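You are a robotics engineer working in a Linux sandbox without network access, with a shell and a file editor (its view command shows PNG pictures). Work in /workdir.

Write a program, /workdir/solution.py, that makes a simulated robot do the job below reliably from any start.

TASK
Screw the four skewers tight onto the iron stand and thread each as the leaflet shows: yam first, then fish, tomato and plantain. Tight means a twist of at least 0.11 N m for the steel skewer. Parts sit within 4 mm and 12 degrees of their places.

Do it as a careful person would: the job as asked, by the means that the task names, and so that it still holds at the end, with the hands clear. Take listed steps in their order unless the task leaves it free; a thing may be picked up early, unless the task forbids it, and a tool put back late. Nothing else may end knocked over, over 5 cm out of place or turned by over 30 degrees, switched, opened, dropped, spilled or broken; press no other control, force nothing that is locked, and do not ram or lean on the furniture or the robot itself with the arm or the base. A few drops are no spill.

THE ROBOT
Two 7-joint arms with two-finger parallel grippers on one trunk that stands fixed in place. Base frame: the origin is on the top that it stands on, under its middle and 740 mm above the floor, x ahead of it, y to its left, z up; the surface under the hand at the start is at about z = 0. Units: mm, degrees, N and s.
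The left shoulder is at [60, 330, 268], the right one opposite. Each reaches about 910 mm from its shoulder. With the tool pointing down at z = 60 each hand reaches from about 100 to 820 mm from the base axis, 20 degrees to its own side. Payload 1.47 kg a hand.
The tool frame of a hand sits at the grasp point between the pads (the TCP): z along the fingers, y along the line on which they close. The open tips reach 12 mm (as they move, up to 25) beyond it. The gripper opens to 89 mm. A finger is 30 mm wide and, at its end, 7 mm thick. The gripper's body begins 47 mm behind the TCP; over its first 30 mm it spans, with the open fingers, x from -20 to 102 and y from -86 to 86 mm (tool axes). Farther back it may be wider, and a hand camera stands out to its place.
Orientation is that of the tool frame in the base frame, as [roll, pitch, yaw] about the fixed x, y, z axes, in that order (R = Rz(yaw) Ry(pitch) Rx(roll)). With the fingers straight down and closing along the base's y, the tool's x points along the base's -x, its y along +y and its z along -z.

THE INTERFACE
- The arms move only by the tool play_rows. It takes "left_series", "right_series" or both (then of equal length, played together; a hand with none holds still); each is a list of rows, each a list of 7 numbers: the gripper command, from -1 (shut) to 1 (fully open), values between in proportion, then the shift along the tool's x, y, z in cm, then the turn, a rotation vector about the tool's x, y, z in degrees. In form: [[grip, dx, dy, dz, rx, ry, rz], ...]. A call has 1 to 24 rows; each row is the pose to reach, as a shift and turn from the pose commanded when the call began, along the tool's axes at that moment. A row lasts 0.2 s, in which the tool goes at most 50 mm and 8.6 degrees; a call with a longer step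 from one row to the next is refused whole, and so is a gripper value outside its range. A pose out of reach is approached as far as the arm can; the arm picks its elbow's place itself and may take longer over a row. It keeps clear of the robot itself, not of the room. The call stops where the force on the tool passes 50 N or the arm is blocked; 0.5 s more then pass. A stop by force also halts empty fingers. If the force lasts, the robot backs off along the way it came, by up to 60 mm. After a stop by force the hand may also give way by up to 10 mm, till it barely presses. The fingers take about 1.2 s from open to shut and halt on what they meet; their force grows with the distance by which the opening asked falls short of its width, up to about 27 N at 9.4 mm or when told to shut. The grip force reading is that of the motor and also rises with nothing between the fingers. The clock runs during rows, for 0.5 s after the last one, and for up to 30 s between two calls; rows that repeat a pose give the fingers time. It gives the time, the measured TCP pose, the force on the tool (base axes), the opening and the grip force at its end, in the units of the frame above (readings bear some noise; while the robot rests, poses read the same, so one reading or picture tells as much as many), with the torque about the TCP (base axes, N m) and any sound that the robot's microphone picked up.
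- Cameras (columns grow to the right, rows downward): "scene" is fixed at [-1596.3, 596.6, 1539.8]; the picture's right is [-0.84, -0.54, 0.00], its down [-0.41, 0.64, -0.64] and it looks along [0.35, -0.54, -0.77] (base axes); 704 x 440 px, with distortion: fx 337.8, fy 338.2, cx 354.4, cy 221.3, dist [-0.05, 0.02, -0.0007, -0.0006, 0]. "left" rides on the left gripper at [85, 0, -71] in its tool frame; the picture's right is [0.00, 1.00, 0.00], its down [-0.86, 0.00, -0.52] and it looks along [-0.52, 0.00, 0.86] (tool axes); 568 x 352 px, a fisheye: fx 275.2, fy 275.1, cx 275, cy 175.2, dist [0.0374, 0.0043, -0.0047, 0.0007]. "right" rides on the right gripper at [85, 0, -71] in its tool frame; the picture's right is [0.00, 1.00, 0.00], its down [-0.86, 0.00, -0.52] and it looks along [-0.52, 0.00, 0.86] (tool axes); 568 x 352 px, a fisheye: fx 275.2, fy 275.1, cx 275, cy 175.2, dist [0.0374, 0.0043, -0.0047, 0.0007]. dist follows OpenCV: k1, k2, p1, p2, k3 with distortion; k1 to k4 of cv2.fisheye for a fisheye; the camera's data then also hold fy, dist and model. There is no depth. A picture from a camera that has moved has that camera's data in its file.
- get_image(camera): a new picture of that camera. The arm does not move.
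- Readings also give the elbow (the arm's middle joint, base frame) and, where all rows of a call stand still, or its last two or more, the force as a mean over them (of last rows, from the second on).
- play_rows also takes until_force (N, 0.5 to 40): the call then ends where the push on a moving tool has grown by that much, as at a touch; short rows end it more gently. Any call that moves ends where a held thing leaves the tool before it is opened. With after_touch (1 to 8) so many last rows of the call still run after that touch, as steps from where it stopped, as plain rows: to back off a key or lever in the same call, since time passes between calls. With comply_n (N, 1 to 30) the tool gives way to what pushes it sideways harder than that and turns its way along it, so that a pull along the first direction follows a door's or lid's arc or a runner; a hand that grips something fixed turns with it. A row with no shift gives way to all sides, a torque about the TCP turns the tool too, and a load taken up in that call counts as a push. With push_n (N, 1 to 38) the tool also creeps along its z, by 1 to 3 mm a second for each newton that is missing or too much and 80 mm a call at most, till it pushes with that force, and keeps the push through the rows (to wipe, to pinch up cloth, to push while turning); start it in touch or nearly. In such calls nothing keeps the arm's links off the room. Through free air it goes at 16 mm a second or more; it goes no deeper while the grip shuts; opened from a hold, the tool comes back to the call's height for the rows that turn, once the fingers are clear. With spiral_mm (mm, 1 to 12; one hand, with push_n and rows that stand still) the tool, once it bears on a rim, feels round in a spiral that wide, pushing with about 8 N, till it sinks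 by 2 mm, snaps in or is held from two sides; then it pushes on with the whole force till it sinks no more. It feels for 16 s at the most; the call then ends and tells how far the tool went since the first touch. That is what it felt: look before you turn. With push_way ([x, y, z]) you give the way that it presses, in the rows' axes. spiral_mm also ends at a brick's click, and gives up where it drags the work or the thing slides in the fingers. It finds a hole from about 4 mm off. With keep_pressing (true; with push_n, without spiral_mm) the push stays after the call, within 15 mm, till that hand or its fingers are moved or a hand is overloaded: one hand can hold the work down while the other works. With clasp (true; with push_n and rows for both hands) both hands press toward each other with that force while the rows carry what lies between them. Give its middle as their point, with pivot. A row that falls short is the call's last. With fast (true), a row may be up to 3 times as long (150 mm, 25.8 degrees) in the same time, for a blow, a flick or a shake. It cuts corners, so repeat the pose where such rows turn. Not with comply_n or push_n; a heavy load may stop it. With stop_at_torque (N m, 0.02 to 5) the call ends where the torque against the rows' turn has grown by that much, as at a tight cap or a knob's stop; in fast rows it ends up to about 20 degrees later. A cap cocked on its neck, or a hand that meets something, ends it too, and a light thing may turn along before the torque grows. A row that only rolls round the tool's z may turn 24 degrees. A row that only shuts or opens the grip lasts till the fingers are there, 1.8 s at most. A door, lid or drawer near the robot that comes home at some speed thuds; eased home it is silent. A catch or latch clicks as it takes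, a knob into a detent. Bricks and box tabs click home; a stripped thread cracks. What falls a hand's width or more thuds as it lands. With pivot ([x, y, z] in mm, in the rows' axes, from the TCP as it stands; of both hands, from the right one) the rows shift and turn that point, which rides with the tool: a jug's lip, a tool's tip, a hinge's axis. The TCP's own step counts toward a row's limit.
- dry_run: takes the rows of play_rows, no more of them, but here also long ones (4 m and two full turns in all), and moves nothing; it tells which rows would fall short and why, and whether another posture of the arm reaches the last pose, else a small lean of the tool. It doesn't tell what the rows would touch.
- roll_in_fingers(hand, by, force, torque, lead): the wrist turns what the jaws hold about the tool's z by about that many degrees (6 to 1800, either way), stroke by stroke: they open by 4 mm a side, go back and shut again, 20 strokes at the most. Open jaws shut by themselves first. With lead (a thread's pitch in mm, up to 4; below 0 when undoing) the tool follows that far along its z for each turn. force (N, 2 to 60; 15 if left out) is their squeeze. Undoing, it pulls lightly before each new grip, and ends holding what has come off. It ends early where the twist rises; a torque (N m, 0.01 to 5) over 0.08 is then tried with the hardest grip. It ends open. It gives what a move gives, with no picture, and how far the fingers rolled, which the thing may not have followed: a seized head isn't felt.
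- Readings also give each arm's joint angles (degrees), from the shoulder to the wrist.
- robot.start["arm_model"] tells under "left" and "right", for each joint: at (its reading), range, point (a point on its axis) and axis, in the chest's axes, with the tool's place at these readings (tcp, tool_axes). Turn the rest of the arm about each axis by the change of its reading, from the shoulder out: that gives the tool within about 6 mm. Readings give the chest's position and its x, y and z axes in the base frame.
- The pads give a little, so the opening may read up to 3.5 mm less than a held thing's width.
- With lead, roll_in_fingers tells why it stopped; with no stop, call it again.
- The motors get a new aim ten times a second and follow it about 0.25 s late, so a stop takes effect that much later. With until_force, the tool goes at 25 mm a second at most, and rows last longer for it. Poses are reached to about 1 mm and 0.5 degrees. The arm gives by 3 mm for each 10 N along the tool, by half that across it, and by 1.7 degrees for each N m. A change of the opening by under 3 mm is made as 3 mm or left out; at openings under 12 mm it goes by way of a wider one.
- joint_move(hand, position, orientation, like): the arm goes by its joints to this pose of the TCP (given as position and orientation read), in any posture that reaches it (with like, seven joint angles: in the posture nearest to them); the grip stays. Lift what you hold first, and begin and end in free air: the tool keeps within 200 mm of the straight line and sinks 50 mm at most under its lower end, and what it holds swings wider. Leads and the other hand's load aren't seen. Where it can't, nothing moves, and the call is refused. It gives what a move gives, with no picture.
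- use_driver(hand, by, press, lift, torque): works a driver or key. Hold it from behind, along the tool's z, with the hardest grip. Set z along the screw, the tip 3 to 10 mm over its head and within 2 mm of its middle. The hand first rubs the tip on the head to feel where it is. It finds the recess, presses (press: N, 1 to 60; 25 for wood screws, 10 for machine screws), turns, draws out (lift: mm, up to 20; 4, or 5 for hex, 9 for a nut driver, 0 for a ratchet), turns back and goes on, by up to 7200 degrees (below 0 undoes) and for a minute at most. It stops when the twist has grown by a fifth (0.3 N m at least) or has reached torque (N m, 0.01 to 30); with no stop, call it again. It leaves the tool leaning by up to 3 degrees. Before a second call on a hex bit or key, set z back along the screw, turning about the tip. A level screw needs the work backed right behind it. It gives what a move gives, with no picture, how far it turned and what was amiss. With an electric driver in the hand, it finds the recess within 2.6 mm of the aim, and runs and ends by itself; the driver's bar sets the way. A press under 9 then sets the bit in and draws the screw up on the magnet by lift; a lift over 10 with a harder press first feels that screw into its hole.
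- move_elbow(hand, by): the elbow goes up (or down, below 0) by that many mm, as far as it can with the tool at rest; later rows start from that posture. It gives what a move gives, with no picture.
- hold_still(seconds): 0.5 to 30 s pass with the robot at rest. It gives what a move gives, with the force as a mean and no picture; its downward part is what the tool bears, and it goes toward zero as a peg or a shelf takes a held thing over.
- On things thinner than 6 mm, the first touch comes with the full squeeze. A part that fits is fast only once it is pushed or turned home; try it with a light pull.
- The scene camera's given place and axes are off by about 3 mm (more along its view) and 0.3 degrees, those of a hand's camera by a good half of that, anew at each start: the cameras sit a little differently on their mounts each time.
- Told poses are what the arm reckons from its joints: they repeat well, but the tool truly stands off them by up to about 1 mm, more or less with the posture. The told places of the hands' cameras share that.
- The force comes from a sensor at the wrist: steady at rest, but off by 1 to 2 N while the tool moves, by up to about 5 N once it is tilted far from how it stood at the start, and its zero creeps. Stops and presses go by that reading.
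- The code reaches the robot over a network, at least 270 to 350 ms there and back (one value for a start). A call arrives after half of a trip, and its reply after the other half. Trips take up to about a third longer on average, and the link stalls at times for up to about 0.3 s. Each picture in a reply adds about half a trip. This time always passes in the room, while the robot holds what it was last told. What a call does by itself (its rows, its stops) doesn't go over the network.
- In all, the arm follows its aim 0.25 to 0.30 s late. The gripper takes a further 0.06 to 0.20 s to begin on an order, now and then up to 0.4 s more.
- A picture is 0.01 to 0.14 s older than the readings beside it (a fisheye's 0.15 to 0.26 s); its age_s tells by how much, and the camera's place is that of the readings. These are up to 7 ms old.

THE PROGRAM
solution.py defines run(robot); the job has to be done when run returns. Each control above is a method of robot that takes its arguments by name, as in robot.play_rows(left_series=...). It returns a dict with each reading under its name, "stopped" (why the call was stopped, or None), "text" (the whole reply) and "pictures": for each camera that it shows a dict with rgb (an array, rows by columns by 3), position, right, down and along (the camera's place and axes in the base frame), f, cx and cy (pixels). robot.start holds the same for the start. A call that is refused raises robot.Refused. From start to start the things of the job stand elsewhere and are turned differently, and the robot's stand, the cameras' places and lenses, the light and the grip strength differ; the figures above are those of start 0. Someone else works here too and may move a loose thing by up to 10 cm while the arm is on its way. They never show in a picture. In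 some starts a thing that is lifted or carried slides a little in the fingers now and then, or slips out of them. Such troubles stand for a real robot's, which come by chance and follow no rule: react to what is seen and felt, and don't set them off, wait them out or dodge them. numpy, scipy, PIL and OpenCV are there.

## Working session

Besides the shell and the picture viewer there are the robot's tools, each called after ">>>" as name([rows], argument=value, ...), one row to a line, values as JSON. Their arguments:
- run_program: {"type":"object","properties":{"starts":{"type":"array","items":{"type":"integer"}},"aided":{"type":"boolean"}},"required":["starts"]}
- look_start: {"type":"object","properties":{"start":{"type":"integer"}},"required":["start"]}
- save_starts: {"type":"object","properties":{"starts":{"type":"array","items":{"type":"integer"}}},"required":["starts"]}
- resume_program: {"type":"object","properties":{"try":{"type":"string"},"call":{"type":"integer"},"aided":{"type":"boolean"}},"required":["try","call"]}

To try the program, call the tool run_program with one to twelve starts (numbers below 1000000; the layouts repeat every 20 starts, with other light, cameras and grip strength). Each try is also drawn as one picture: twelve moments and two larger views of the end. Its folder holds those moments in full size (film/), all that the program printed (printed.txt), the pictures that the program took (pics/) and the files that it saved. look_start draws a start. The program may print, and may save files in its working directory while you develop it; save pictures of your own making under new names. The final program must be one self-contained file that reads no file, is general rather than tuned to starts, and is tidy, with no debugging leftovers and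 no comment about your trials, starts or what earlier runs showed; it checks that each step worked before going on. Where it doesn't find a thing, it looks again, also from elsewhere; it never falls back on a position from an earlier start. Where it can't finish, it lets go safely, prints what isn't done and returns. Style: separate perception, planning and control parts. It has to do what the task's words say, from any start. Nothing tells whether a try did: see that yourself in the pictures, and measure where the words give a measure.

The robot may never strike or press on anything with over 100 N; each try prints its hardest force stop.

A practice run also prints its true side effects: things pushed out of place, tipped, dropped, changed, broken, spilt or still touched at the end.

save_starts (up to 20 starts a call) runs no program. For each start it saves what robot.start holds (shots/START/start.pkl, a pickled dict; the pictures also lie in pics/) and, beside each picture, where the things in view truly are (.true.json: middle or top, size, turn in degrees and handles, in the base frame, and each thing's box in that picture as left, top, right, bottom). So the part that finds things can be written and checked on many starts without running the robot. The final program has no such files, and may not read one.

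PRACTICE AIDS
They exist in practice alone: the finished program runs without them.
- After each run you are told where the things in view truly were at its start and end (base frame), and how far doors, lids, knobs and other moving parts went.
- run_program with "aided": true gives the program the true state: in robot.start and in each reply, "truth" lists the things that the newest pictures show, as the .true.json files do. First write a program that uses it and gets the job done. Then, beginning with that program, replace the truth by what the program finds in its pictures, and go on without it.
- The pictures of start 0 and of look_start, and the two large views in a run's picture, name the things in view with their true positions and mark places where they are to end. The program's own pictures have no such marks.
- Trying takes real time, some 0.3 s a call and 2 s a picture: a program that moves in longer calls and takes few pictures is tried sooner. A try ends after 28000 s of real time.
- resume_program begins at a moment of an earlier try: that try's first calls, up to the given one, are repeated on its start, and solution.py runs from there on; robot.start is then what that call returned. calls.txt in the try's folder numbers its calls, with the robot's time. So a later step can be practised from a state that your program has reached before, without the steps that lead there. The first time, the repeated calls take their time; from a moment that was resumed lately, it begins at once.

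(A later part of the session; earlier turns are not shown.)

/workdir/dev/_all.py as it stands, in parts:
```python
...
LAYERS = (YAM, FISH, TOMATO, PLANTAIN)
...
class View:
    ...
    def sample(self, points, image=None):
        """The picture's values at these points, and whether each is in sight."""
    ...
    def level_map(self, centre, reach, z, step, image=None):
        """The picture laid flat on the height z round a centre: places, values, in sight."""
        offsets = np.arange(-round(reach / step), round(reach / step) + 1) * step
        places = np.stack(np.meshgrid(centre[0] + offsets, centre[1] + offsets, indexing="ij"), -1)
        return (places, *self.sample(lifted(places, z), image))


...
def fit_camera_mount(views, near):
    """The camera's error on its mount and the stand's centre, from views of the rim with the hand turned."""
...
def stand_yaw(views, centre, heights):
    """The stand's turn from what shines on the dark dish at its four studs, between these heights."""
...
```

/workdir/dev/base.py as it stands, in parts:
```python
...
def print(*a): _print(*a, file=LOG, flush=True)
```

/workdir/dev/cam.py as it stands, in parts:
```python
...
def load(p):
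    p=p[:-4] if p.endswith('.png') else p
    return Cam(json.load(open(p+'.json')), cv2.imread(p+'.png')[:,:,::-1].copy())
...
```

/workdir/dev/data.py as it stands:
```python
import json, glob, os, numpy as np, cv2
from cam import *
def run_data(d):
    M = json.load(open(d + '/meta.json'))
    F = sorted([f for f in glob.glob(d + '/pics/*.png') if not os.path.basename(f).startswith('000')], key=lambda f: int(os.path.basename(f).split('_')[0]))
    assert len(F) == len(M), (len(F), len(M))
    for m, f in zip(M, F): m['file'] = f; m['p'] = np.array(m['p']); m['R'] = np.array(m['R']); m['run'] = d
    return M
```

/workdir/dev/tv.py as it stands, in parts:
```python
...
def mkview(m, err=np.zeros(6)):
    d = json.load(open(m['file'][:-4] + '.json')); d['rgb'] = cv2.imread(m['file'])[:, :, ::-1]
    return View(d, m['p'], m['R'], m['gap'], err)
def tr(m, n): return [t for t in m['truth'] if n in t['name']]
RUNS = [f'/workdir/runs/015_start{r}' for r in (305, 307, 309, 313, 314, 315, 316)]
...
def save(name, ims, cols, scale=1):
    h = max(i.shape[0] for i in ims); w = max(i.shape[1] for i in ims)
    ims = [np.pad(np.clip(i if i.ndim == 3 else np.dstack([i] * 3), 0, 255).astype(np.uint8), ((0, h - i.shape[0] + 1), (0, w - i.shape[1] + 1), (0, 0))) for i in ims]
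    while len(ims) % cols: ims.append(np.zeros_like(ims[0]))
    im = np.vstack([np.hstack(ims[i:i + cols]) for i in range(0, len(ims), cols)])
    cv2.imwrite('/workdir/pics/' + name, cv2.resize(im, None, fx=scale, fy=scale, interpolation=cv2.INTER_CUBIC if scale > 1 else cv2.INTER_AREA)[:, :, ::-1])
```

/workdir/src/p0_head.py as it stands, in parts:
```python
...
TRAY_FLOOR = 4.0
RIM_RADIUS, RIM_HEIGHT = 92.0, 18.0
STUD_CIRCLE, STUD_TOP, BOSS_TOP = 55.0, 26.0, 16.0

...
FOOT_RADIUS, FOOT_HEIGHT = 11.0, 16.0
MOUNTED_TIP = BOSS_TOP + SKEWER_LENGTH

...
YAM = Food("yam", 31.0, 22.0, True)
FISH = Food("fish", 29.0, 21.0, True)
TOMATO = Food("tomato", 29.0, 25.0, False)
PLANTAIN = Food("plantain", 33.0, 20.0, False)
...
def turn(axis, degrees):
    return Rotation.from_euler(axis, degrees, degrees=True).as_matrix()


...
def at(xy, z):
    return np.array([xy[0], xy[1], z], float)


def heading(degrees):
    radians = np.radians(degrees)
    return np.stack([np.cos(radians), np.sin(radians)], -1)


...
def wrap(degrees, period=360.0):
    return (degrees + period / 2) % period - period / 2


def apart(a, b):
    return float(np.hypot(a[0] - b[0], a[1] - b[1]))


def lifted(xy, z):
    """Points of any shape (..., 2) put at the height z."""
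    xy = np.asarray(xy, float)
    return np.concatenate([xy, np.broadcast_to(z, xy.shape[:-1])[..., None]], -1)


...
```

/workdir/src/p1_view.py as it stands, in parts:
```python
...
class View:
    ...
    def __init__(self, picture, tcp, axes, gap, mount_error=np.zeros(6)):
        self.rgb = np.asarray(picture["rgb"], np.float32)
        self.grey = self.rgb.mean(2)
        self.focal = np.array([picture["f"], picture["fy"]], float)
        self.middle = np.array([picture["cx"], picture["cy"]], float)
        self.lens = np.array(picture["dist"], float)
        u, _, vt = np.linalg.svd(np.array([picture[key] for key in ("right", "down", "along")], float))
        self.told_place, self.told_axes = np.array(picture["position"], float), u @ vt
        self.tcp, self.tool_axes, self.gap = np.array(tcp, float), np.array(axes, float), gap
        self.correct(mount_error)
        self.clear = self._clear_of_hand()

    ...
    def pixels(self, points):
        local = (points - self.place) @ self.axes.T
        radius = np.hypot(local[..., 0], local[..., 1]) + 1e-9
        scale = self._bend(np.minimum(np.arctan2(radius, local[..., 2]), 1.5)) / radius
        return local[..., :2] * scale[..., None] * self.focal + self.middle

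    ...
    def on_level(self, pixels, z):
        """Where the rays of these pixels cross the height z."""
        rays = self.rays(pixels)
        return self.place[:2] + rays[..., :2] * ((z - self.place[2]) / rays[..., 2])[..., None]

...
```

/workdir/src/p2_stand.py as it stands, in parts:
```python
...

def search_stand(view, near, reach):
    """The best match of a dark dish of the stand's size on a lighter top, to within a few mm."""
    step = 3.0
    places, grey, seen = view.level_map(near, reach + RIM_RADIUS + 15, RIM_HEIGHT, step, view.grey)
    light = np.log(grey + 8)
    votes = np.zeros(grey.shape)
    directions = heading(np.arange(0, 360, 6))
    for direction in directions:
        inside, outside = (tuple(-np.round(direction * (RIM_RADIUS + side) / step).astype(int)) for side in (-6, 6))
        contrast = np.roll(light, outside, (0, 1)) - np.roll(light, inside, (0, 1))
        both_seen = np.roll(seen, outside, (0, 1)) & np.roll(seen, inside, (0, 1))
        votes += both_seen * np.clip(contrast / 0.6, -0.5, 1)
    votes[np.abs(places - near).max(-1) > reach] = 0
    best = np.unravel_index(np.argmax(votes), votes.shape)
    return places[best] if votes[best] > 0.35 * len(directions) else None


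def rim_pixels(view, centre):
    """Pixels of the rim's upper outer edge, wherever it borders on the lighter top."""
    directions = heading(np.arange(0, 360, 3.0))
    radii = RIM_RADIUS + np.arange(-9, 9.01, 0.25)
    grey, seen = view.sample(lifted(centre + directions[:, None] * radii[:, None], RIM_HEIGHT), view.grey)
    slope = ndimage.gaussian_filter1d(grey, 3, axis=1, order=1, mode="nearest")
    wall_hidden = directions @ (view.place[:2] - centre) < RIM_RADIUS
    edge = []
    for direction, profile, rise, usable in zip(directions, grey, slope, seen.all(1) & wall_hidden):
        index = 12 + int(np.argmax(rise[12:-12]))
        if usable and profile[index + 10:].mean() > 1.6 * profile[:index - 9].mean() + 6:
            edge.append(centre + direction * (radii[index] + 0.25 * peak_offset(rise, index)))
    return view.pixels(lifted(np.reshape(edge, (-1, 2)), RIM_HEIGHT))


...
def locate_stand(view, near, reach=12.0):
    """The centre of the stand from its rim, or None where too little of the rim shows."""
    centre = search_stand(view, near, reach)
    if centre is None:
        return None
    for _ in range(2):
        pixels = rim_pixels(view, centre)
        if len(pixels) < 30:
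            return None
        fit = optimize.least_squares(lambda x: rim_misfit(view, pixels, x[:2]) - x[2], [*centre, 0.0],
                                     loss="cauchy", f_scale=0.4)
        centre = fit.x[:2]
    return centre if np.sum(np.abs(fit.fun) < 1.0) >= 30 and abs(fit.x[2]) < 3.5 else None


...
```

View /workdir/pics/a.png

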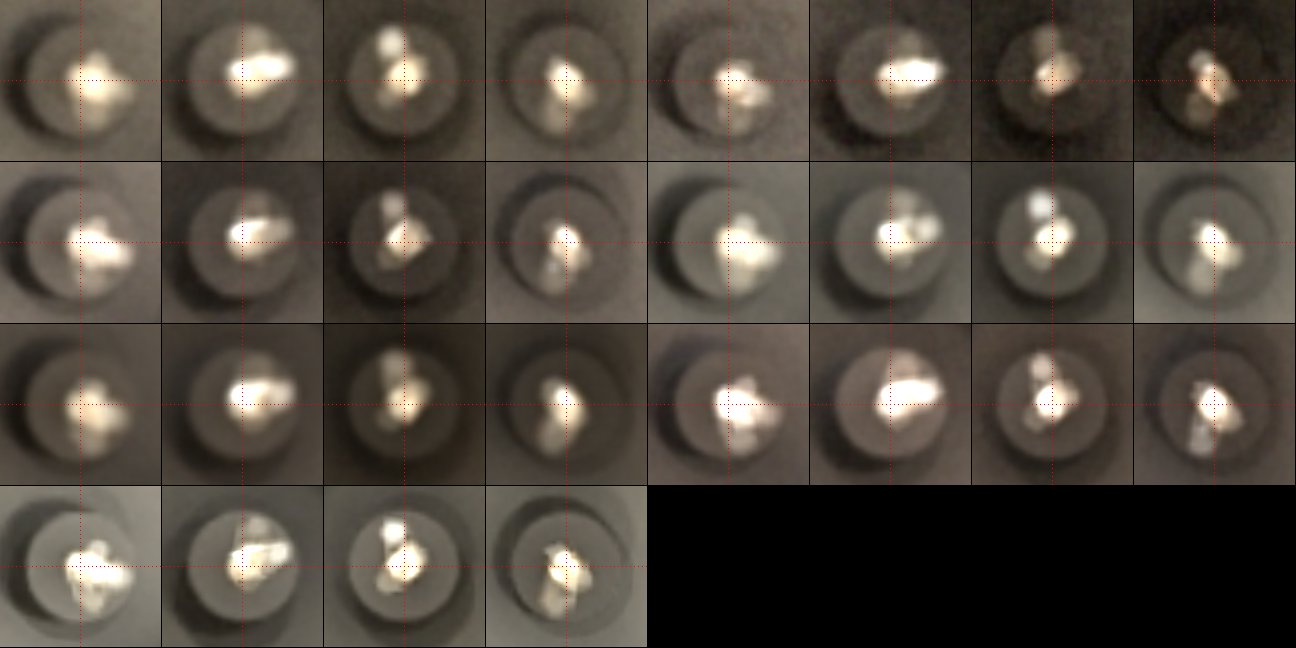

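```bash
cd /workdir/dev; cat >> ../src/p2_stand.py <<'EOF'
def outline_contrast(view, outlines, normals, z, image, soft):
    """How much lighter a picture is just inside outlines (..., n, 2) than just outside, from -1 to 1 per point."""
    inner, inner_seen = view.sample(lifted(outlines - 1.2 * normals, z), image)
    outer, outer_seen = view.sample(lifted(outlines + 1.2 * normals, z), image)
    return np.tanh((inner - outer) / soft) * (inner_seen & outer_seen)


def climb(score, start, steps):
    """The best place of a score that takes many places (n, d) at once, by ever finer grids."""
    best, steps = np.array(start, float), np.array(steps, float)
    grid = np.stack(np.meshgrid(*[np.arange(-3, 4)] * len(best)), -1).reshape(-1, len(best))
    for scale in (1.0, 0.33, 0.11):
        trials = best + grid * steps * scale
        scores = score(trials)
        best = trials[np.argmax(scores)]
    return best, float(scores.max())


def fit_studs(views, rim_centre):
    """The stand's pose from the bosses under its bare studs, which lie a little off the rim's centre."""
    normals = heading(np.arange(0, 360, 10))
    lights = [cv2.GaussianBlur(np.log(view.grey + 8), (0, 0), 0.8) for view in views]

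    def score(poses):
        studs = poses[:, None, :2] + STUD_CIRCLE * heading(poses[:, 2:] + 45 + 90 * np.arange(4))
        outlines = studs[:, :, None] + BOSS_RADIUS * normals
        return sum(outline_contrast(view, outlines, normals, BOSS_TOP, light, 0.25).mean((1, 2))
                   for view, light in zip(views, lights)) / len(views)

    yaw = stand_yaw(views, rim_centre, (BOSS_TOP + 3, STUD_TOP))
    pose, quality = climb(score, [*rim_centre, yaw], [1.0, 1.0, 0.5])
    return pose, quality


EOF
sed -i 's/^STUD_CIRCLE, STUD_TOP, BOSS_TOP = 55.0, 26.0, 16.0/STUD_CIRCLE, STUD_TOP, BOSS_TOP, BOSS_RADIUS = 55.0, 26.0, 16.0, 11.0/' ../src/p0_head.py
cat > t5.py <<'EOF'
from tv import *
import _all, time
for r in RUNS:
    M=run_data(r)
    for side in ('left','right'):
        c=[m for m in M if m['tag']=='cal' and m['side']==side]
        t=tr(c[0],'stand')[0]; near=np.array(t['centre'][:2])
        V=[mkview(m) for m in c]
        e,cen=fit_camera_mount(V,near); out=[]
        for R in (10.4,10.8,11.2,11.6):
            _all.BOSS_RADIUS=R; p,q=fit_studs(V,cen); out.append(q)
        _all.BOSS_RADIUS=11; t0=time.time(); p,q=fit_studs(V,cen); t0=time.time()-t0
        print(r[-3:],side,np.array(out),'pose-truth',p[:2]-near,round(p[2],2),wrap(t['yaw'],90),'ecc',turn('z',-p[2])[:2,:2]@(cen-p[:2]),'single',np.array([fit_studs([v],cen)[0]-p for v in V]).ravel().round(1),round(t0,2))
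EOF
python3 t5.py; grep -h 'try.*foot' ../runs/015_start3{05,07,13,15,16}/log.txt | awk '{print}' | grep -E 'foot \[[^]]* (1[89]|2[012])\.[0-9 ]?\]' | cut -c1-70
```

```text
305 left [0.62 0.62 0.6  0.54] pose-truth [-0.64 -1.72] 8.44 9.0 ecc [0.25 0.19] single [-0.1 -0.3 -0.1  0.4  0.2 -0.1 -0.1 -0.1 -0.1 -0.3  0.2  0. ] 0.16
305 right [0.63 0.62 0.59 0.52] pose-truth [-0.37 -0.77] 8.44 9.0 ecc [-0.05 -0.33] single [-0.9 -0.2 -0.2 -0.2  0.3  0.3  0.8 -0.2 -0.1  0.   0.6  0. ] 0.31
307 left [0.52 0.53 0.51 0.47] pose-truth [0.72 0.93] -13.84 -13.0 ecc [0.32 0.08] single [ 0.  -0.1 -0.4  0.9  0.4  0.4 -0.2 -0.4 -0.3 -0.2  0.   0.2] 0.17
307 right [0.58 0.57 0.54 0.47] pose-truth [0.09 2.91] -13.56 -13.0 ecc [ 0.37 -0.14] single [-0.5 -0.3 -0.4  0.1  0.4  0.2  1.3 -0.1 -0.1 -0.2  0.4  0.1] 0.17
309 left [0.6  0.61 0.57 0.51] pose-truth [ 0.73 -1.66] 6.78 7.0 ecc [0.26 0.3 ] single [-0.1 -0.5  0.   0.4  0.3  0.1  0.1 -0.3 -0.1 -0.2  0.2  0.2] 0.14
309 right [0.56 0.55 0.52 0.46] pose-truth [ 0.86 -0.83] 6.8 7.0 ecc [ 0.19 -0.24] single [-0.2  0.   0.2  0.   0.5  0.2  0.7 -0.2 -0.1 -0.2  0.3  0.1] 0.31
313 left [0.62 0.62 0.6  0.54] pose-truth [-1.33  0.12] 7.98 8.0 ecc [0.25 0.19] single [-0.  -0.3 -0.1  0.4  0.1  0.2 -0.1 -0.3 -0.1 -0.3  0.1  0.1] 0.34
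313 right [0.63 0.63 0.6  0.53] pose-truth [-1.17 -0.22] 8.09 8.0 ecc [ 0.2  -0.14] single [-0.3 -0.2 -0.1 -0.3  0.4  0.2  0.8 -0.2 -0.2  0.   0.6  0.1] 0.24
314 left [0.59 0.6  0.58 0.52] pose-truth [-2.03 -1.5 ] -4.36 -4.0 ecc [-0.02  0.22] single [-0.1 -0.2  0.   0.2  0.3  0.2 -0.1 -0.4 -0.2 -0.3  0.2  0. ] 0.15
314 right [0.61 0.61 0.59 0.52] pose-truth [-0.41 -1.44] -4.3 -4.0 ecc [ 0.13 -0.32] single [-0.3 -0.6 -0.2  0.   0.4  0.2  0.7 -0.1 -0.   0.   0.4  0. ] 0.28
315 left [0.63 0.64 0.62 0.56] pose-truth [ 0.76 -1.81] 5.06 5.0 ecc [0.01 0.11] single [ 0.  -0.4 -0.2  0.2  0.2  0.1 -0.1 -0.2 -0.1 -0.2  0.1  0.1] 0.17
315 right [0.64 0.64 0.61 0.55] pose-truth [ 0.85 -1.51] 5.44 5.0 ecc [ 0.2  -0.24] single [-0.2 -0.2 -0.2  0.   0.4  0.2  0.8 -0.2 -0.3 -0.1  0.4 -0. ] 0.17
316 left [0.64 0.64 0.61 0.54] pose-truth [-0.38  1.31] 8.03 8.0 ecc [0.25 0.19] single [-0.1 -0.4 -0.2  0.7  0.3  0.2 -0.1 -0.4 -0.3 -0.3  0.1  0.1] 0.31
316 right [0.63 0.63 0.59 0.52] pose-truth [-0.99  1.61] 8.25 8.0 ecc [ 0.08 -0.23] single [-0.3 -0.2 -0.2 -0.3  0.4  0.2  1.  -0.3 -0.1 -0.2  0.6  0.1] 0.32
  try 0 0 [-0.1 -0.6  0.1] foot [-0.7  0.3 19. ] dF [-0.4  0.2  0.9] [
  try 0 0 [ 0.5 -0.3  0.2] foot [-0.4 -0.2 19.1] dF [-1.2  0.4  1.1] [
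  try 0 0 [0.2 0.1 0. ] foot [ 0.4  0.3 19.1] dF [-0.6  0.7  0.9] []
  try 0 0 [-0.1 -0.6  0. ] foot [ 0.2 -0.7 19.3] dF [-0.1 -0.4  0.5] [
  try 0 0 [-0.1 -0.1  0.2] foot [-0.4 -0.  19.2] dF [0.1 0.5 1. ] []
  try 0 0 [-0.5 -0.5  0.1] foot [-0.  -0.6 19.7] dF [ 0.3 -0.9 -1.6] [
  try 0 0 [-0.2  0.5  0.7] foot [-0.3 -0.  19.4] dF [ 0.1 -0.6  0.7] [
  try 0 0 [-0.3  0.3  0. ] foot [ 0.1 -0.2 19.1] dF [-0.2  0.2  0.3] [
  try 0 0 [ 0.6 -0.6  0.5] foot [-0.3 -0.1 18.9] dF [0.  0.4 0.8] []
  try 0 0 [-0.6  0.2  0.1] foot [ 0.1  0.1 18.8] dF [-0.1  0.3  0.8] [
  try 0 0 [-0.2 -0.   0.1] foot [-0.3 -0.2 18.5] dF [-0.1  0.3  1. ] [
  try 0 0 [-0.1 -0.2  0.6] foot [ 0.   0.1 18.8] dF [ 0.  -0.1  0.8] [
  try 0 0 [-0.6  0.3 -0.2] foot [ 0.1 -0.1 18.9] dF [-0.2  0.3  1.2] [
  try 0 0 [-0.1  0.3  1.2] foot [ 0.5 -0.  19.3] dF [ 0.6 -1.4 -1.2] [
  try 0 0 [-0.5  0.   0.9] foot [ 0.   0.  19.3] dF [0.3 0.1 0.9] []
  try 0 0 [-0.2 -0.4 -0.7] foot [-0.4 -0.6 19.1] dF [-0.1 -0.4  0.8] [
  try 0 0 [ 0.3 -0.4 -0.1] foot [ 0.4 -0.4 19.4] dF [0.2 0.4 0.7] []
  try 0 0 [0.  0.5 0. ] foot [ 0.3 -0.6 18.9] dF [-0.1  0.   0.7] []
  try 0 0 [0.3 0.3 0.6] foot [-0.4  0.5 19.1] dF [-0.2 -0.2  0.6] []
  try 0 0 [-0.4 -0.2  0.3] foot [ 0.1 -0.2 19.2] dF [ 0.  -0.1  0.7] [
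```

```bash
cd /workdir/dev; python3 - <<'EOF'
s=open('../src/p2_stand.py').read()
i=s.index('def fit_studs'); open('../src/p2_stand.py','w').write(s[:i])
s=open('../src/p0_head.py').read().replace('STUD_CIRCLE, STUD_TOP, BOSS_TOP, BOSS_RADIUS = 55.0, 26.0, 16.0, 11.0','STUD_CIRCLE, STUD_TOP, BOSS_TOP = 55.0, 26.0, 16.0'); open('../src/p0_head.py','w').write(s)
EOF
cat >> tv.py <<'EOF'
import pickle
def cal(r):
    f = r + '/cal.pkl'
    if os.path.exists(f): return pickle.load(open(f, 'rb'))
    M = run_data(r); out = {}
    for side in ('left', 'right'):
        c = [m for m in M if m['tag'] == 'cal' and m['side'] == side]
        t = tr(c[0], 'stand')[0]; near = np.array(t['centre'][:2]); V = [mkview(m) for m in c]
        e, cen = fit_camera_mount(V, near); out[side] = (e, cen, stand_yaw(V, cen, (19, 26)), cen - near)
    pickle.dump(out, open(f, 'wb')); return out
def views(r, tag, **kw):
    C = cal(r)
    return [(m, mkview(m, C[m['side']][0])) for m in run_data(r) if m['tag'] == tag and all(m.get(k) == v for k, v in kw.items())]
EOF
cat > t6.py <<'EOF'
from tv import *
ims=[]
for r in RUNS:
    S=views(r,'survey',side='left')
    for m,v in S:
        for P in m['pegs']: ims.append(v.level_map(P,26,20,0.5)[1])
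    for m,v in views(r,'skewer_hover'): ims.append(v.level_map(m['at'],26,20,0.5)[1])
save('a.png',ims,12)
EOF
python3 t6.py
```

```text
(no output)
```

View /workdir/pics/a.png

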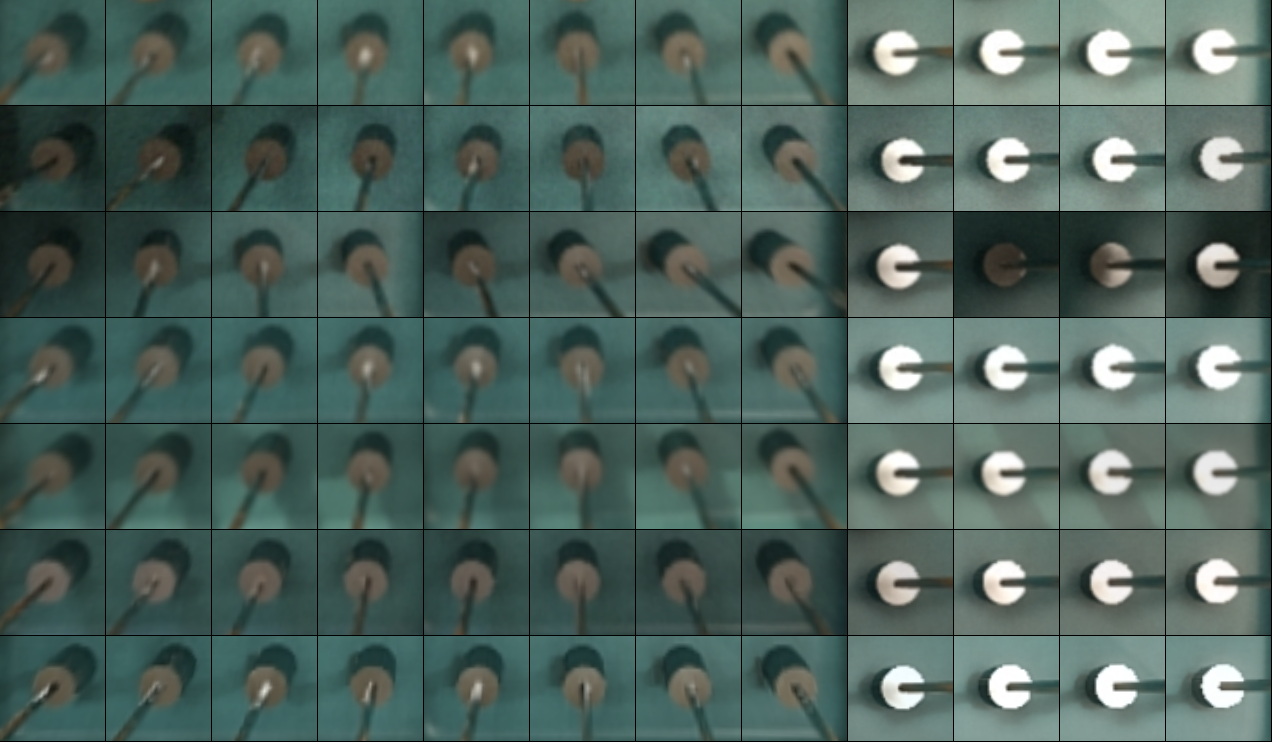

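```bash
cd /workdir/dev; cat > t7.py <<'EOF'
from tv import *
ims=[]; F={f.name:f for f in LAYERS}
for r in RUNS:
    for n,f in F.items():
        H=views(r,'hover',name=n); P=H[1][0]['at']; z=4+f.height
        S=[(m,v) for m,v in views(r,'survey') if m['side']==H[0][0]['side']]
        ims.append(S[0][1].level_map(P,26,z,0.5)[1]); ims.append(H[1][1].level_map(P,26,z,0.5)[1])
        ims.append(views(r,'gripped',name=n)[1][1].level_map(P,26,z,0.5)[1]*1.5)
save('a.png',ims,12)
for n,f in F.items():
    for r in RUNS:
        out=[]
        for m,v in views(r,'hover',name=n)[:2]+[x for x in views(r,'survey') if x[0]['side']==('left' if n in('yam','plantain') else 'right')][:1]:
            P=np.array(m['at'][:2]) if 'at' in m else P
            c=np.median(v.sample(lifted(P+9*heading(np.arange(0,360,15)),4+f.height))[0],0); l=np.log(c+4)
            out+=[l[0]-l[1],l[1]-l[2],c[0]]
        tab=np.median(v.rgb[v.clear>0],0); l=np.log(tab+4)
        print(n,r[-3:],np.array(out),'| median',np.array([l[0]-l[1],l[1]-l[2]]))
EOF
python3 t7.py
```

```text
yam 305 [  0.12   0.37 191.74   0.1    0.32 208.84   0.14   0.36 186.9 ] | median [0.19 0.34]
yam 307 [  0.15   0.35 199.26   0.14   0.37 202.97   0.14   0.35 199.86] | median [0.19 0.33]
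yam 309 [  0.14   0.34 194.46   0.14   0.32 168.94   0.15   0.39 148.06] | median [0.19 0.31]
yam 313 [  0.09   0.32 184.41   0.07   0.3  227.5    0.1    0.32 172.49] | median [0.14 0.31]
yam 314 [  0.14   0.36 216.03   0.12   0.32 201.05   0.17   0.4  191.82] | median [0.19 0.34]
yam 315 [  0.12   0.32 199.84  -0.16   0.06  91.91   0.14   0.3  198.79] | median [0.23 0.37]
yam 316 [  0.09   0.3  191.04  -0.24   0.04 105.05   0.11   0.35 174.88] | median [0.13 0.32]
fish 305 [  0.16   0.15 184.6    0.18   0.16 178.92   0.22   0.2  174.62] | median [0.16 0.34]
fish 307 [  0.18   0.15 224.22   0.17   0.15 223.21   0.18   0.16 222.14] | median [0.21 0.33]
fish 309 [  0.21   0.15 163.04   0.28   0.19 149.01   0.26   0.2  149.75] | median [0.21 0.33]
fish 313 [  0.17   0.15 173.47   0.21   0.15 178.52   0.2    0.19 187.55] | median [0.15 0.33]
fish 314 [  0.26   0.2  200.13   0.3    0.21 217.83   0.32   0.23 201.25] | median [0.3  0.39]
fish 315 [  0.18   0.13 241.58   0.22   0.14 212.18   0.21   0.15 229.27] | median [0.22 0.33]
fish 316 [  0.2    0.18 230.78   0.23   0.18 231.74   0.21   0.19 242.54] | median [0.2  0.36]
tomato 305 [  1.56   0.55 143.38   1.64   0.52 146.43   1.44   0.43 156.23] | median [0.16 0.34]
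tomato 307 [  1.51   0.43 211.41   1.48   0.51 200.27   1.54   0.56 188.38] | median [0.21 0.33]
tomato 309 [  1.58   0.38 133.63   1.6    0.49 126.73   1.66   0.53 149.38] | median [0.21 0.33]
tomato 313 [  1.52   0.47 133.28   1.45   0.46 142.18   1.38   0.35 156.08] | median [0.15 0.33]
tomato 314 [  1.71   0.57 166.     1.68   0.58 177.23   1.53   0.57 174.55] | median [0.3  0.39]
tomato 315 [  1.58   0.42 196.39   1.54   0.4  196.27   1.37   0.42 194.65] | median [0.22 0.33]
tomato 316 [  1.38   0.34 201.85   1.33   0.5  221.81   1.48   0.39 206.94] | median [0.2  0.36]
plantain 305 [  0.33   0.85 224.92   0.34   0.79 228.43   0.41   1.52 215.37] | median [0.19 0.34]
plantain 307 [  0.36   1.03 223.68   0.39   0.97 213.41   0.49   1.73 187.29] | median [0.19 0.33]
plantain 309 [  0.44   1.5  133.87   0.51   1.71 105.5    0.45   1.43 189.13] | median [0.19 0.31]
plantain 313 [  0.27   0.8  206.86   0.3    0.76 219.82   0.38   1.52 211.13] | median [0.14 0.31]
plantain 314 [  0.34   1.05 229.91   0.34   1.02 227.25   0.42   1.64 225.19] | median [0.19 0.34]
plantain 315 [  0.34   0.99 212.48   0.39   0.93 190.82   0.43   1.55 201.97] | median [0.23 0.37]
plantain 316 [  0.26   0.81 214.27   0.31   0.86 197.44   0.4    1.58 193.42] | median [0.13 0.32]
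```

View /workdir/pics/a.png

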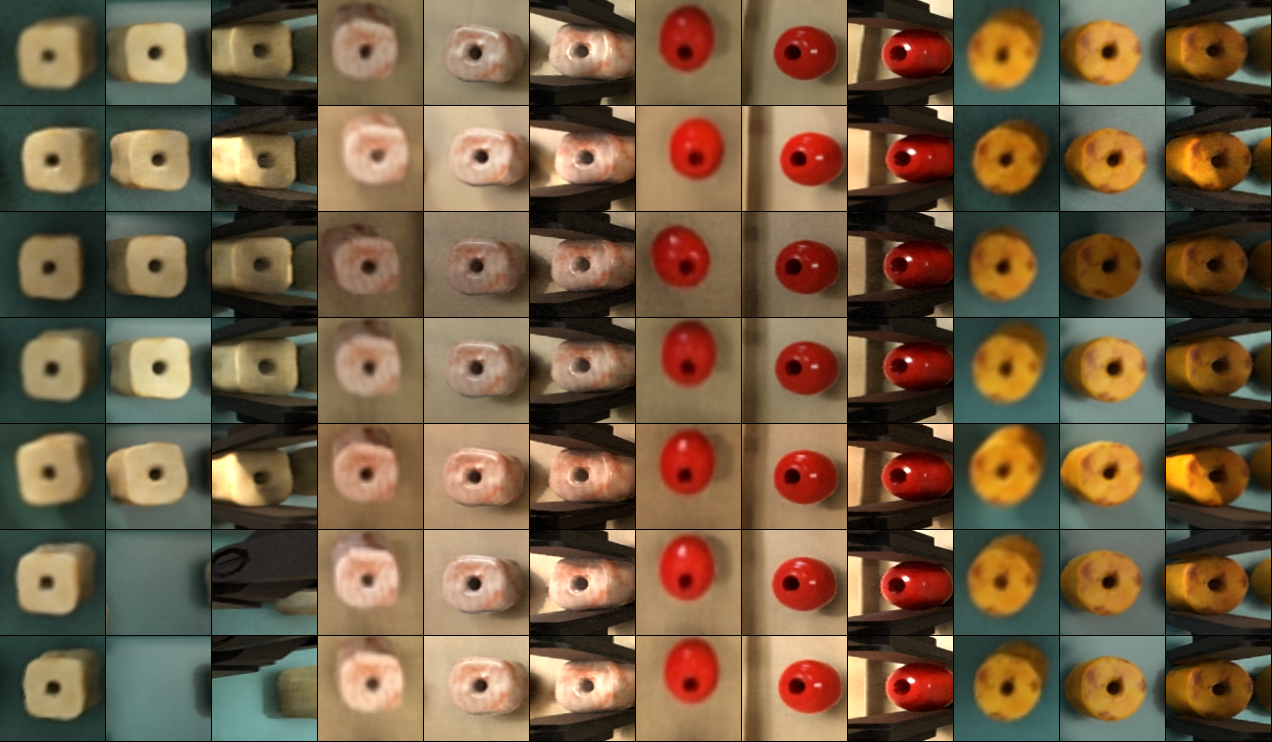

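```bash
cd /workdir/dev; python3 - <<'EOF'
s=open('../src/p2_stand.py').read()
i=s.index('def outline_contrast'); open('../src/p2_stand.py','w').write(s[:i])
s=open('../src/p1_view.py').read()
s=s.replace("""        self.grey = self.rgb.mean(2)
""","""        self.grey = self.rgb.mean(2)
        self.logs = np.log(cv2.GaussianBlur(self.rgb, (0, 0), 0.7) + 6)
        self.red = np.ascontiguousarray(self.logs[..., 0])
""")
s+='''def ring_votes(view, image, near, reach, z, radii, soft, step):
    """For each place on a level, how much of a ring round it is lighter at the first radius than at the second."""
    places, values, seen = view.level_map(near, reach + max(radii), z, step, image)
    directions = heading(np.arange(0, 360, 15 if max(radii) < 30 else 6))
    votes = np.zeros(seen.shape)
    for direction in directions:
        first, second = (tuple(-np.round(direction * radius / step).astype(int)) for radius in radii)
        contrast = np.roll(values, first, (0, 1)) - np.roll(values, second, (0, 1))
        votes += np.clip(contrast / soft, -1, 1) * (np.roll(seen, first, (0, 1)) & np.roll(seen, second, (0, 1)))
    votes[np.abs(places - near[:2]).max(-1) > reach] = -len(directions)
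    return places, votes / len(directions)


def peaks(places, votes, least, window):
    """The places of the local maxima of at least this many votes, the best first."""
    votes = ndimage.gaussian_filter(votes, 0.6)
    top = (votes >= least) & (votes == ndimage.maximum_filter(votes, window))
    return places[top][np.argsort(-votes[top])]


def edge_step(view, image, outlines, normals, z, width=1.2):
    """Values just inside outlines (..., n, 2) less those just outside; zero where out of sight."""
    inner, inner_seen = view.sample(lifted(outlines - width * normals, z), image)
    outer, outer_seen = view.sample(lifted(outlines + width * normals, z), image)
    seen = inner_seen & outer_seen
    return (inner - outer) * (seen if image.ndim == 2 else seen[..., None])


def climb(score, start, steps):
    """The best place, and its score, of a function that takes many places (n, d) at once; by ever finer grids."""
    best, steps = np.array(start, float), np.array(steps, float)
    grid = np.stack(np.meshgrid(*[np.arange(-3, 4)] * len(best)), -1).reshape(-1, len(best))
    for scale in (1.0, 0.33, 0.11):
        trials = best + grid * steps * scale
        scores = score(trials)
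        best = trials[np.argmax(scores)]
    return best, float(scores.max())


def fit_disc(view, image, near, z, radius, soft):
    """The centre of a disc that is lighter than its surround, and how much of its outline shows (0 to 1)."""
    normals = heading(np.arange(0, 360, 7.5))

    def score(centres):
        return np.tanh(edge_step(view, image, centres[:, None] + radius * normals, normals, z) / soft).mean(1)

    return climb(score, near[:2], [0.9, 0.9])


'''
open('../src/p1_view.py','w').write(s)
s=open('../src/p2_stand.py').read()
i=s.index('def search_stand'); j=s.index('def rim_pixels')
s=s[:i]+s[j:]
s=s.replace('''    centre = search_stand(view, near, reach)
    if centre is None:
        return None
''','''    places, votes = ring_votes(view, view.red, near, reach, RIM_HEIGHT, (RIM_RADIUS + 6, RIM_RADIUS - 6), 0.6, 3.0)
    if votes.max() < 0.35:
        return None
    centre = places[np.unravel_index(np.argmax(votes), votes.shape)]
''')
open('../src/p2_stand.py','w').write(s)
s=open('../src/p0_head.py').read()
s=s.replace("MOUNTED_TIP =","HOLE_RADIUS = 3.75\nMOUNTED_TIP =")
open('../src/p0_head.py','w').write(s)
EOF
cat > ../src/p3_parts.py <<'EOF'
# ---- loose skewers and pieces of food --------------------------------------------------


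@dataclass
class Piece:
    food: Food
    place: np.ndarray
    yaw: float
    quality: float


def steel_image(view):
    """Light where steel shows against the teal tray, the dark stand or shade."""
    return 2 * view.red - view.logs[..., 1]


def find_standing_skewers(view, near, reach, floor=TRAY_FLOOR):
    """The places of upright skewers, found by the tops of their feet."""
    steel, z = steel_image(view), floor + FOOT_HEIGHT
    places, votes = ring_votes(view, steel, near, reach, z, (FOOT_RADIUS - 3, FOOT_RADIUS + 3), 0.35, 1.5)
    found = []
    for guess in peaks(places, votes, 0.55, 13):
        centre, quality = fit_disc(view, steel, guess, z, FOOT_RADIUS, 0.25)
        warmth, yellowness = tint(view, centre, 7.0, z)
        if quality > 0.55 and warmth < 0.6 and yellowness < 0.45:
            found.append((centre, quality, warmth, yellowness))
    return found


def tint(view, centre, radius, z):
    """The colour of a ring as log ratios: red over green, and green over blue."""
    logs, _ = view.sample(lifted(centre + radius * heading(np.arange(0, 360, 15)), z), view.logs)
    red, green, blue = np.median(logs, 0)
    return red - green, green - blue


def food_of(warmth, yellowness):
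    if warmth > 0.85:
        return TOMATO
    if yellowness > 0.6:
        return PLANTAIN if warmth > 0.1 else None
    if warmth < -0.03:
        return None
    return FISH if yellowness - warmth < 0.09 else YAM


def top_outline(food, yaws):
    """Points and outward normals (yaws, n, 2) round the top of a piece."""
    angles = np.arange(0, 360, 7.5)
    if not food.square:
        normals = heading(angles + yaws[:, None])
        return food.width / 2 * normals, normals
    sides = np.round(angles / 90) * 90
    along = np.clip(wrap(angles, 90) / 45, -1, 1) * (food.width / 2 - 5)
    normals, tangents = heading(sides + yaws[:, None]), heading(sides + 90 + yaws[:, None])
    return 15.3 * normals + along[:, None] * tangents, normals


def fit_outline(view, food, centre, z):
    """The turn of a piece, and how much of its outline shows (0 to 1)."""
    yaws = np.arange(-45.0, 45.0, 3.0) if food.square else np.zeros(1)
    points, normals = top_outline(food, yaws)
    steps = np.stack([edge_step(view, view.logs, centre + points + slack * normals, normals, z, 1.5)
                      for slack in (-1.0, 0.0, 1.0)])
    strength = np.tanh(np.linalg.norm(steps, axis=-1) / 0.45)
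    per_side = strength.reshape(3, len(yaws), -1)
    scores = np.roll(per_side, 6, 2).reshape(3, len(yaws), 4, -1).mean(3).max(0).mean(1)
    scores = ndimage.gaussian_filter1d(scores, 1.0, mode="wrap")
    return float(yaws[np.argmax(scores)]), float(scores.max())


def fit_hole(view, near, z):
    return fit_disc(view, -view.red, near, z, HOLE_RADIUS, 0.25)


def find_pieces(view, near, reach, floor=TRAY_FLOOR):
    """The pieces of food that lie with their holes upright."""
    z = floor + 22.5
    places, votes = ring_votes(view, view.red, near, reach, z, (7.0, 1.0), 0.4, 1.25)
    found = []
    for guess in peaks(places, votes, 0.6, 13):
        food = food_of(*tint(view, guess, 5.5 if tint(view, guess, 4.0, z)[0] > 0.85 else 9.0, z))
        if food is None:
            continue
        top = floor + food.height
        centre, hole = fit_hole(view, view.on_level(view.pixels(at(guess, z)), top), top)
        if food is TOMATO:
            middle = view.on_level(view.pixels(at(centre, floor + food.height / 2)), top)
            yaw, outline = fit_outline(view, food, centre, floor + food.height / 2)
        else:
            yaw, outline = fit_outline(view, food, centre, top)
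        found.append(Piece(food, centre, yaw, (hole, outline)))
    return found


EOF
cat > t8.py <<'EOF'
from tv import *
import time
import collections
st=collections.defaultdict(list); fp=[]; miss=collections.Counter(); ims=[]
for r in RUNS:
    C=cal(r); M=run_data(r)
    known={}
    for m in M[:12]:
        for t in m['truth']:
            for f in LAYERS:
                if f.name in t['name'] and t['centre'][2]<22: known[(f.name,)+tuple(int(round(x/8)) for x in t['centre'][:2])]=t
    for m in M:
        if m['tag'] not in ('survey','hover','resurvey'): continue
        v=mkview(m,C[m['side']][0]); off=C[m['side']][3]; t0=time.time()
        near,reach=(m['p'][:2],130) if m['tag']=='hover' else (m['p'][:2]+[30,0],260)
        P=find_pieces(v,near,reach); dt=time.time()-t0
        T=[t for t in m['truth']+list(known.values()) if t['centre'][2]<22]
        for p in P:
            c=[t for t in T if apart(t['centre'],p.place-off)<6 and any(f.name in t['name'] for f in LAYERS)]
            if c and p.food.name in c[0]['name']:
                tgt=m['tag']=='hover' and apart(p.place,m['p'])<8
                st[(p.food.name,'tgt' if tgt else m['tag'])].append([*(m['R'][:2,:2].T@(p.place-off-c[0]['centre'][:2])),wrap(p.yaw-c[0]['yaw'],90) if p.food.square else 0,*p.quality])
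            else: fp.append((r[-3:],m['tag'],p.food.name,p.place.round(),np.round(p.quality,2),c[0]['name'] if c else '')); ims.append(v.level_map(p.place,26,26,0.5)[1])
        if m['tag']=='hover' and not any(apart(p.place,m['p'])<8 for p in P): print('missed',r[-3:],m['name'],m['at'],m['p'])
for k in sorted(st):
    a=np.array(st[k]); print(k,len(a),'mean',a.mean(0),'sd',a.std(0),'min',a.min(0),'max',a.max(0)[:3])
print(len(fp),dt); o=np.argsort([-min(f[4]) for f in fp])[:48]
for i in o[:24]: print(fp[i])
save('a.png',[ims[i] for i in o],12)
EOF
python3 t8.py
```

```text
missed 307 fish [196.0, -357.0, 0.0] [ 281.3 -374.7   85.1]
missed 307 tomato [195.0, -423.0, 0.0] [ 244.5 -458.    86.1]
missed 309 fish [198.0, -262.0, 0.0] [ 260.2 -231.5   83.8]
missed 309 tomato [198.0, -328.0, 0.0] [ 284.  -327.6   84.4]
missed 314 plantain [326.0, -149.0, 0.0] [ 324.6 -146.8   83.2]
missed 314 plantain [323.0, -177.0, 0.0] [ 321.2 -175.8   83.2]
missed 315 yam [258.0, 37.0, 0.0] [258.6  37.   84.8]
missed 316 yam [258.0, 37.0, 0.0] [258.   36.7  84.8]
('fish', 'hover') 37 mean [ 1.03  0.71 -0.27  0.99  0.74] sd [0.46 0.73 4.1  0.02 0.07] min [ 0.04 -1.43 -6.    0.88  0.49] max [ 1.86  2.27 11.  ]
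('fish', 'resurvey') 26 mean [ 0.62 -0.4  -3.73  0.98  0.75] sd [0.58 0.49 2.96 0.05 0.07] min [-0.99 -1.3  -9.    0.73  0.53] max [1.54 0.71 6.  ]
('fish', 'survey') 55 mean [ 1.08  0.28 -3.4   0.96  0.78] sd [0.73 0.75 3.45 0.03 0.06] min [ -0.43  -1.57 -14.     0.87   0.53] max [2.71 1.91 6.  ]
('fish', 'tgt') 28 mean [ 0.86 -0.23  0.61  1.    0.59] sd [ 0.54  0.51 11.26  0.    0.06] min [ -0.5   -1.27 -21.     1.     0.5 ] max [ 1.82  1.16 20.  ]
('plantain', 'hover') 70 mean [0.39 0.42 0.   1.   0.94] sd [0.46 0.52 0.   0.01 0.08] min [-0.83 -0.86  0.    0.97  0.57] max [2.04 1.54 0.  ]
('plantain', 'resurvey') 42 mean [0.29 0.04 0.   0.97 0.92] sd [0.61 0.5  0.   0.02 0.03] min [-0.87 -1.    0.    0.91  0.83] max [1.88 1.03 0.  ]
('plantain', 'survey') 42 mean [ 0.74 -0.06  0.    0.97  0.93] sd [0.65 0.41 0.   0.02 0.02] min [-0.82 -0.97  0.    0.89  0.87] max [1.97 0.69 0.  ]
('plantain', 'tgt') 27 mean [ 0.56 -0.02  0.    1.    0.95] sd [0.36 0.47 0.   0.   0.02] min [-0.01 -0.88  0.    1.    0.9 ] max [1.32 0.92 0.  ]
('tomato', 'hover') 96 mean [ 0.45 -0.02  0.    0.99  0.86] sd [0.59 0.56 0.   0.01 0.06] min [-1.16 -1.35  0.    0.92  0.72] max [1.56 1.59 0.  ]
('tomato', 'resurvey') 28 mean [ 0.59 -0.35  0.    0.98  0.98] sd [0.36 0.28 0.   0.02 0.01] min [-0.04 -0.79  0.    0.92  0.94] max [1.58 0.37 0.  ]
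('tomato', 'survey') 51 mean [0.94 0.44 0.   0.95 0.98] sd [0.56 0.71 0.   0.04 0.01] min [-0.27 -0.92  0.    0.78  0.95] max [2.08 2.11 0.  ]
('tomato', 'tgt') 28 mean [ 0.46 -0.41  0.    1.    0.93] sd [0.5  0.41 0.   0.   0.01] min [-1.14 -1.37  0.    1.    0.91] max [1.34 0.68 0.  ]
('yam', 'hover') 59 mean [ 0.65 -0.22 -1.78  0.99  0.91] sd [0.8  0.59 3.97 0.05 0.1 ] min [ -4.03  -1.21 -13.     0.67   0.55] max [1.9 1.2 9. ]
('yam', 'resurvey') 24 mean [ 0.16 -0.08 -1.04  0.98  0.96] sd [0.44 0.43 2.64 0.01 0.02] min [-0.4  -0.82 -5.    0.94  0.91] max [1.76 0.86 8.  ]
('yam', 'survey') 62 mean [ 0.74 -0.18 -0.05  0.98  0.96] sd [0.7  0.48 4.44 0.02 0.03] min [ -0.86  -1.06 -13.     0.91   0.81] max [ 2.53  1.68 14.  ]
('yam', 'tgt') 32 mean [0.69 0.03 0.97 1.   0.88] sd [0.36 0.45 2.27 0.   0.05] min [ 0.01 -0.99 -4.    1.    0.79] max [1.54 1.01 8.  ]
2868 0.03791689872741699
('305', 'hover', 'plantain', array([333., -23.]), array([1., 1.]), '')
('307', 'hover', 'plantain', array([262., -33.]), array([1., 1.]), '')
('313', 'hover', 'plantain', array([323., -23.]), array([1., 1.]), '')
('315', 'hover', 'plantain', array([338., -31.]), array([1., 1.]), '')
('316', 'hover', 'plantain', array([322., -20.]), array([1., 1.]), '')
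('309', 'hover', 'plantain', array([288.,  65.]), array([0.99, 1.  ]), '')
('309', 'resurvey', 'plantain', array([289.,  65.]), array([0.99, 0.98]), '')
('309', 'hover', 'plantain', array([288.,  65.]), array([1.  , 0.98]), '')
('316', 'hover', 'plantain', array([321., -20.]), array([1.  , 0.98]), '')
('316', 'hover', 'plantain', array([321., -20.]), array([1.  , 0.98]), '')
('316', 'hover', 'plantain', array([321., -20.]), array([1.  , 0.97]), '')
('316', 'resurvey', 'plantain', array([322., -20.]), array([0.99, 0.96]), '')
('307', 'resurvey', 'plantain', array([263., -34.]), array([0.99, 0.96]), '')
('307', 'survey', 'plantain', array([263., -34.]), array([0.99, 0.96]), '')
('315', 'hover', 'plantain', array([338., -32.]), array([1.  , 0.96]), '')
('315', 'hover', 'plantain', array([337., -32.]), array([1.  , 0.96]), '')
('305', 'hover', 'plantain', array([332., -24.]), array([1.  , 0.96]), '')
('316', 'survey', 'plantain', array([322., -21.]), array([0.98, 0.96]), '')
('307', 'hover', 'plantain', array([262., -34.]), array([1.  , 0.95]), '')
('316', 'survey', 'plantain', array([321., -20.]), array([0.99, 0.95]), '')
('315', 'hover', 'plantain', array([338., -31.]), array([1.  , 0.95]), '')
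('309', 'hover', 'plantain', array([288.,  65.]), array([0.99, 0.95]), '')
('314', 'hover', 'plantain', array([323., -25.]), array([1.  , 0.94]), '')
('309', 'survey', 'plantain', array([289.,  65.]), array([0.97, 0.94]), '')
```

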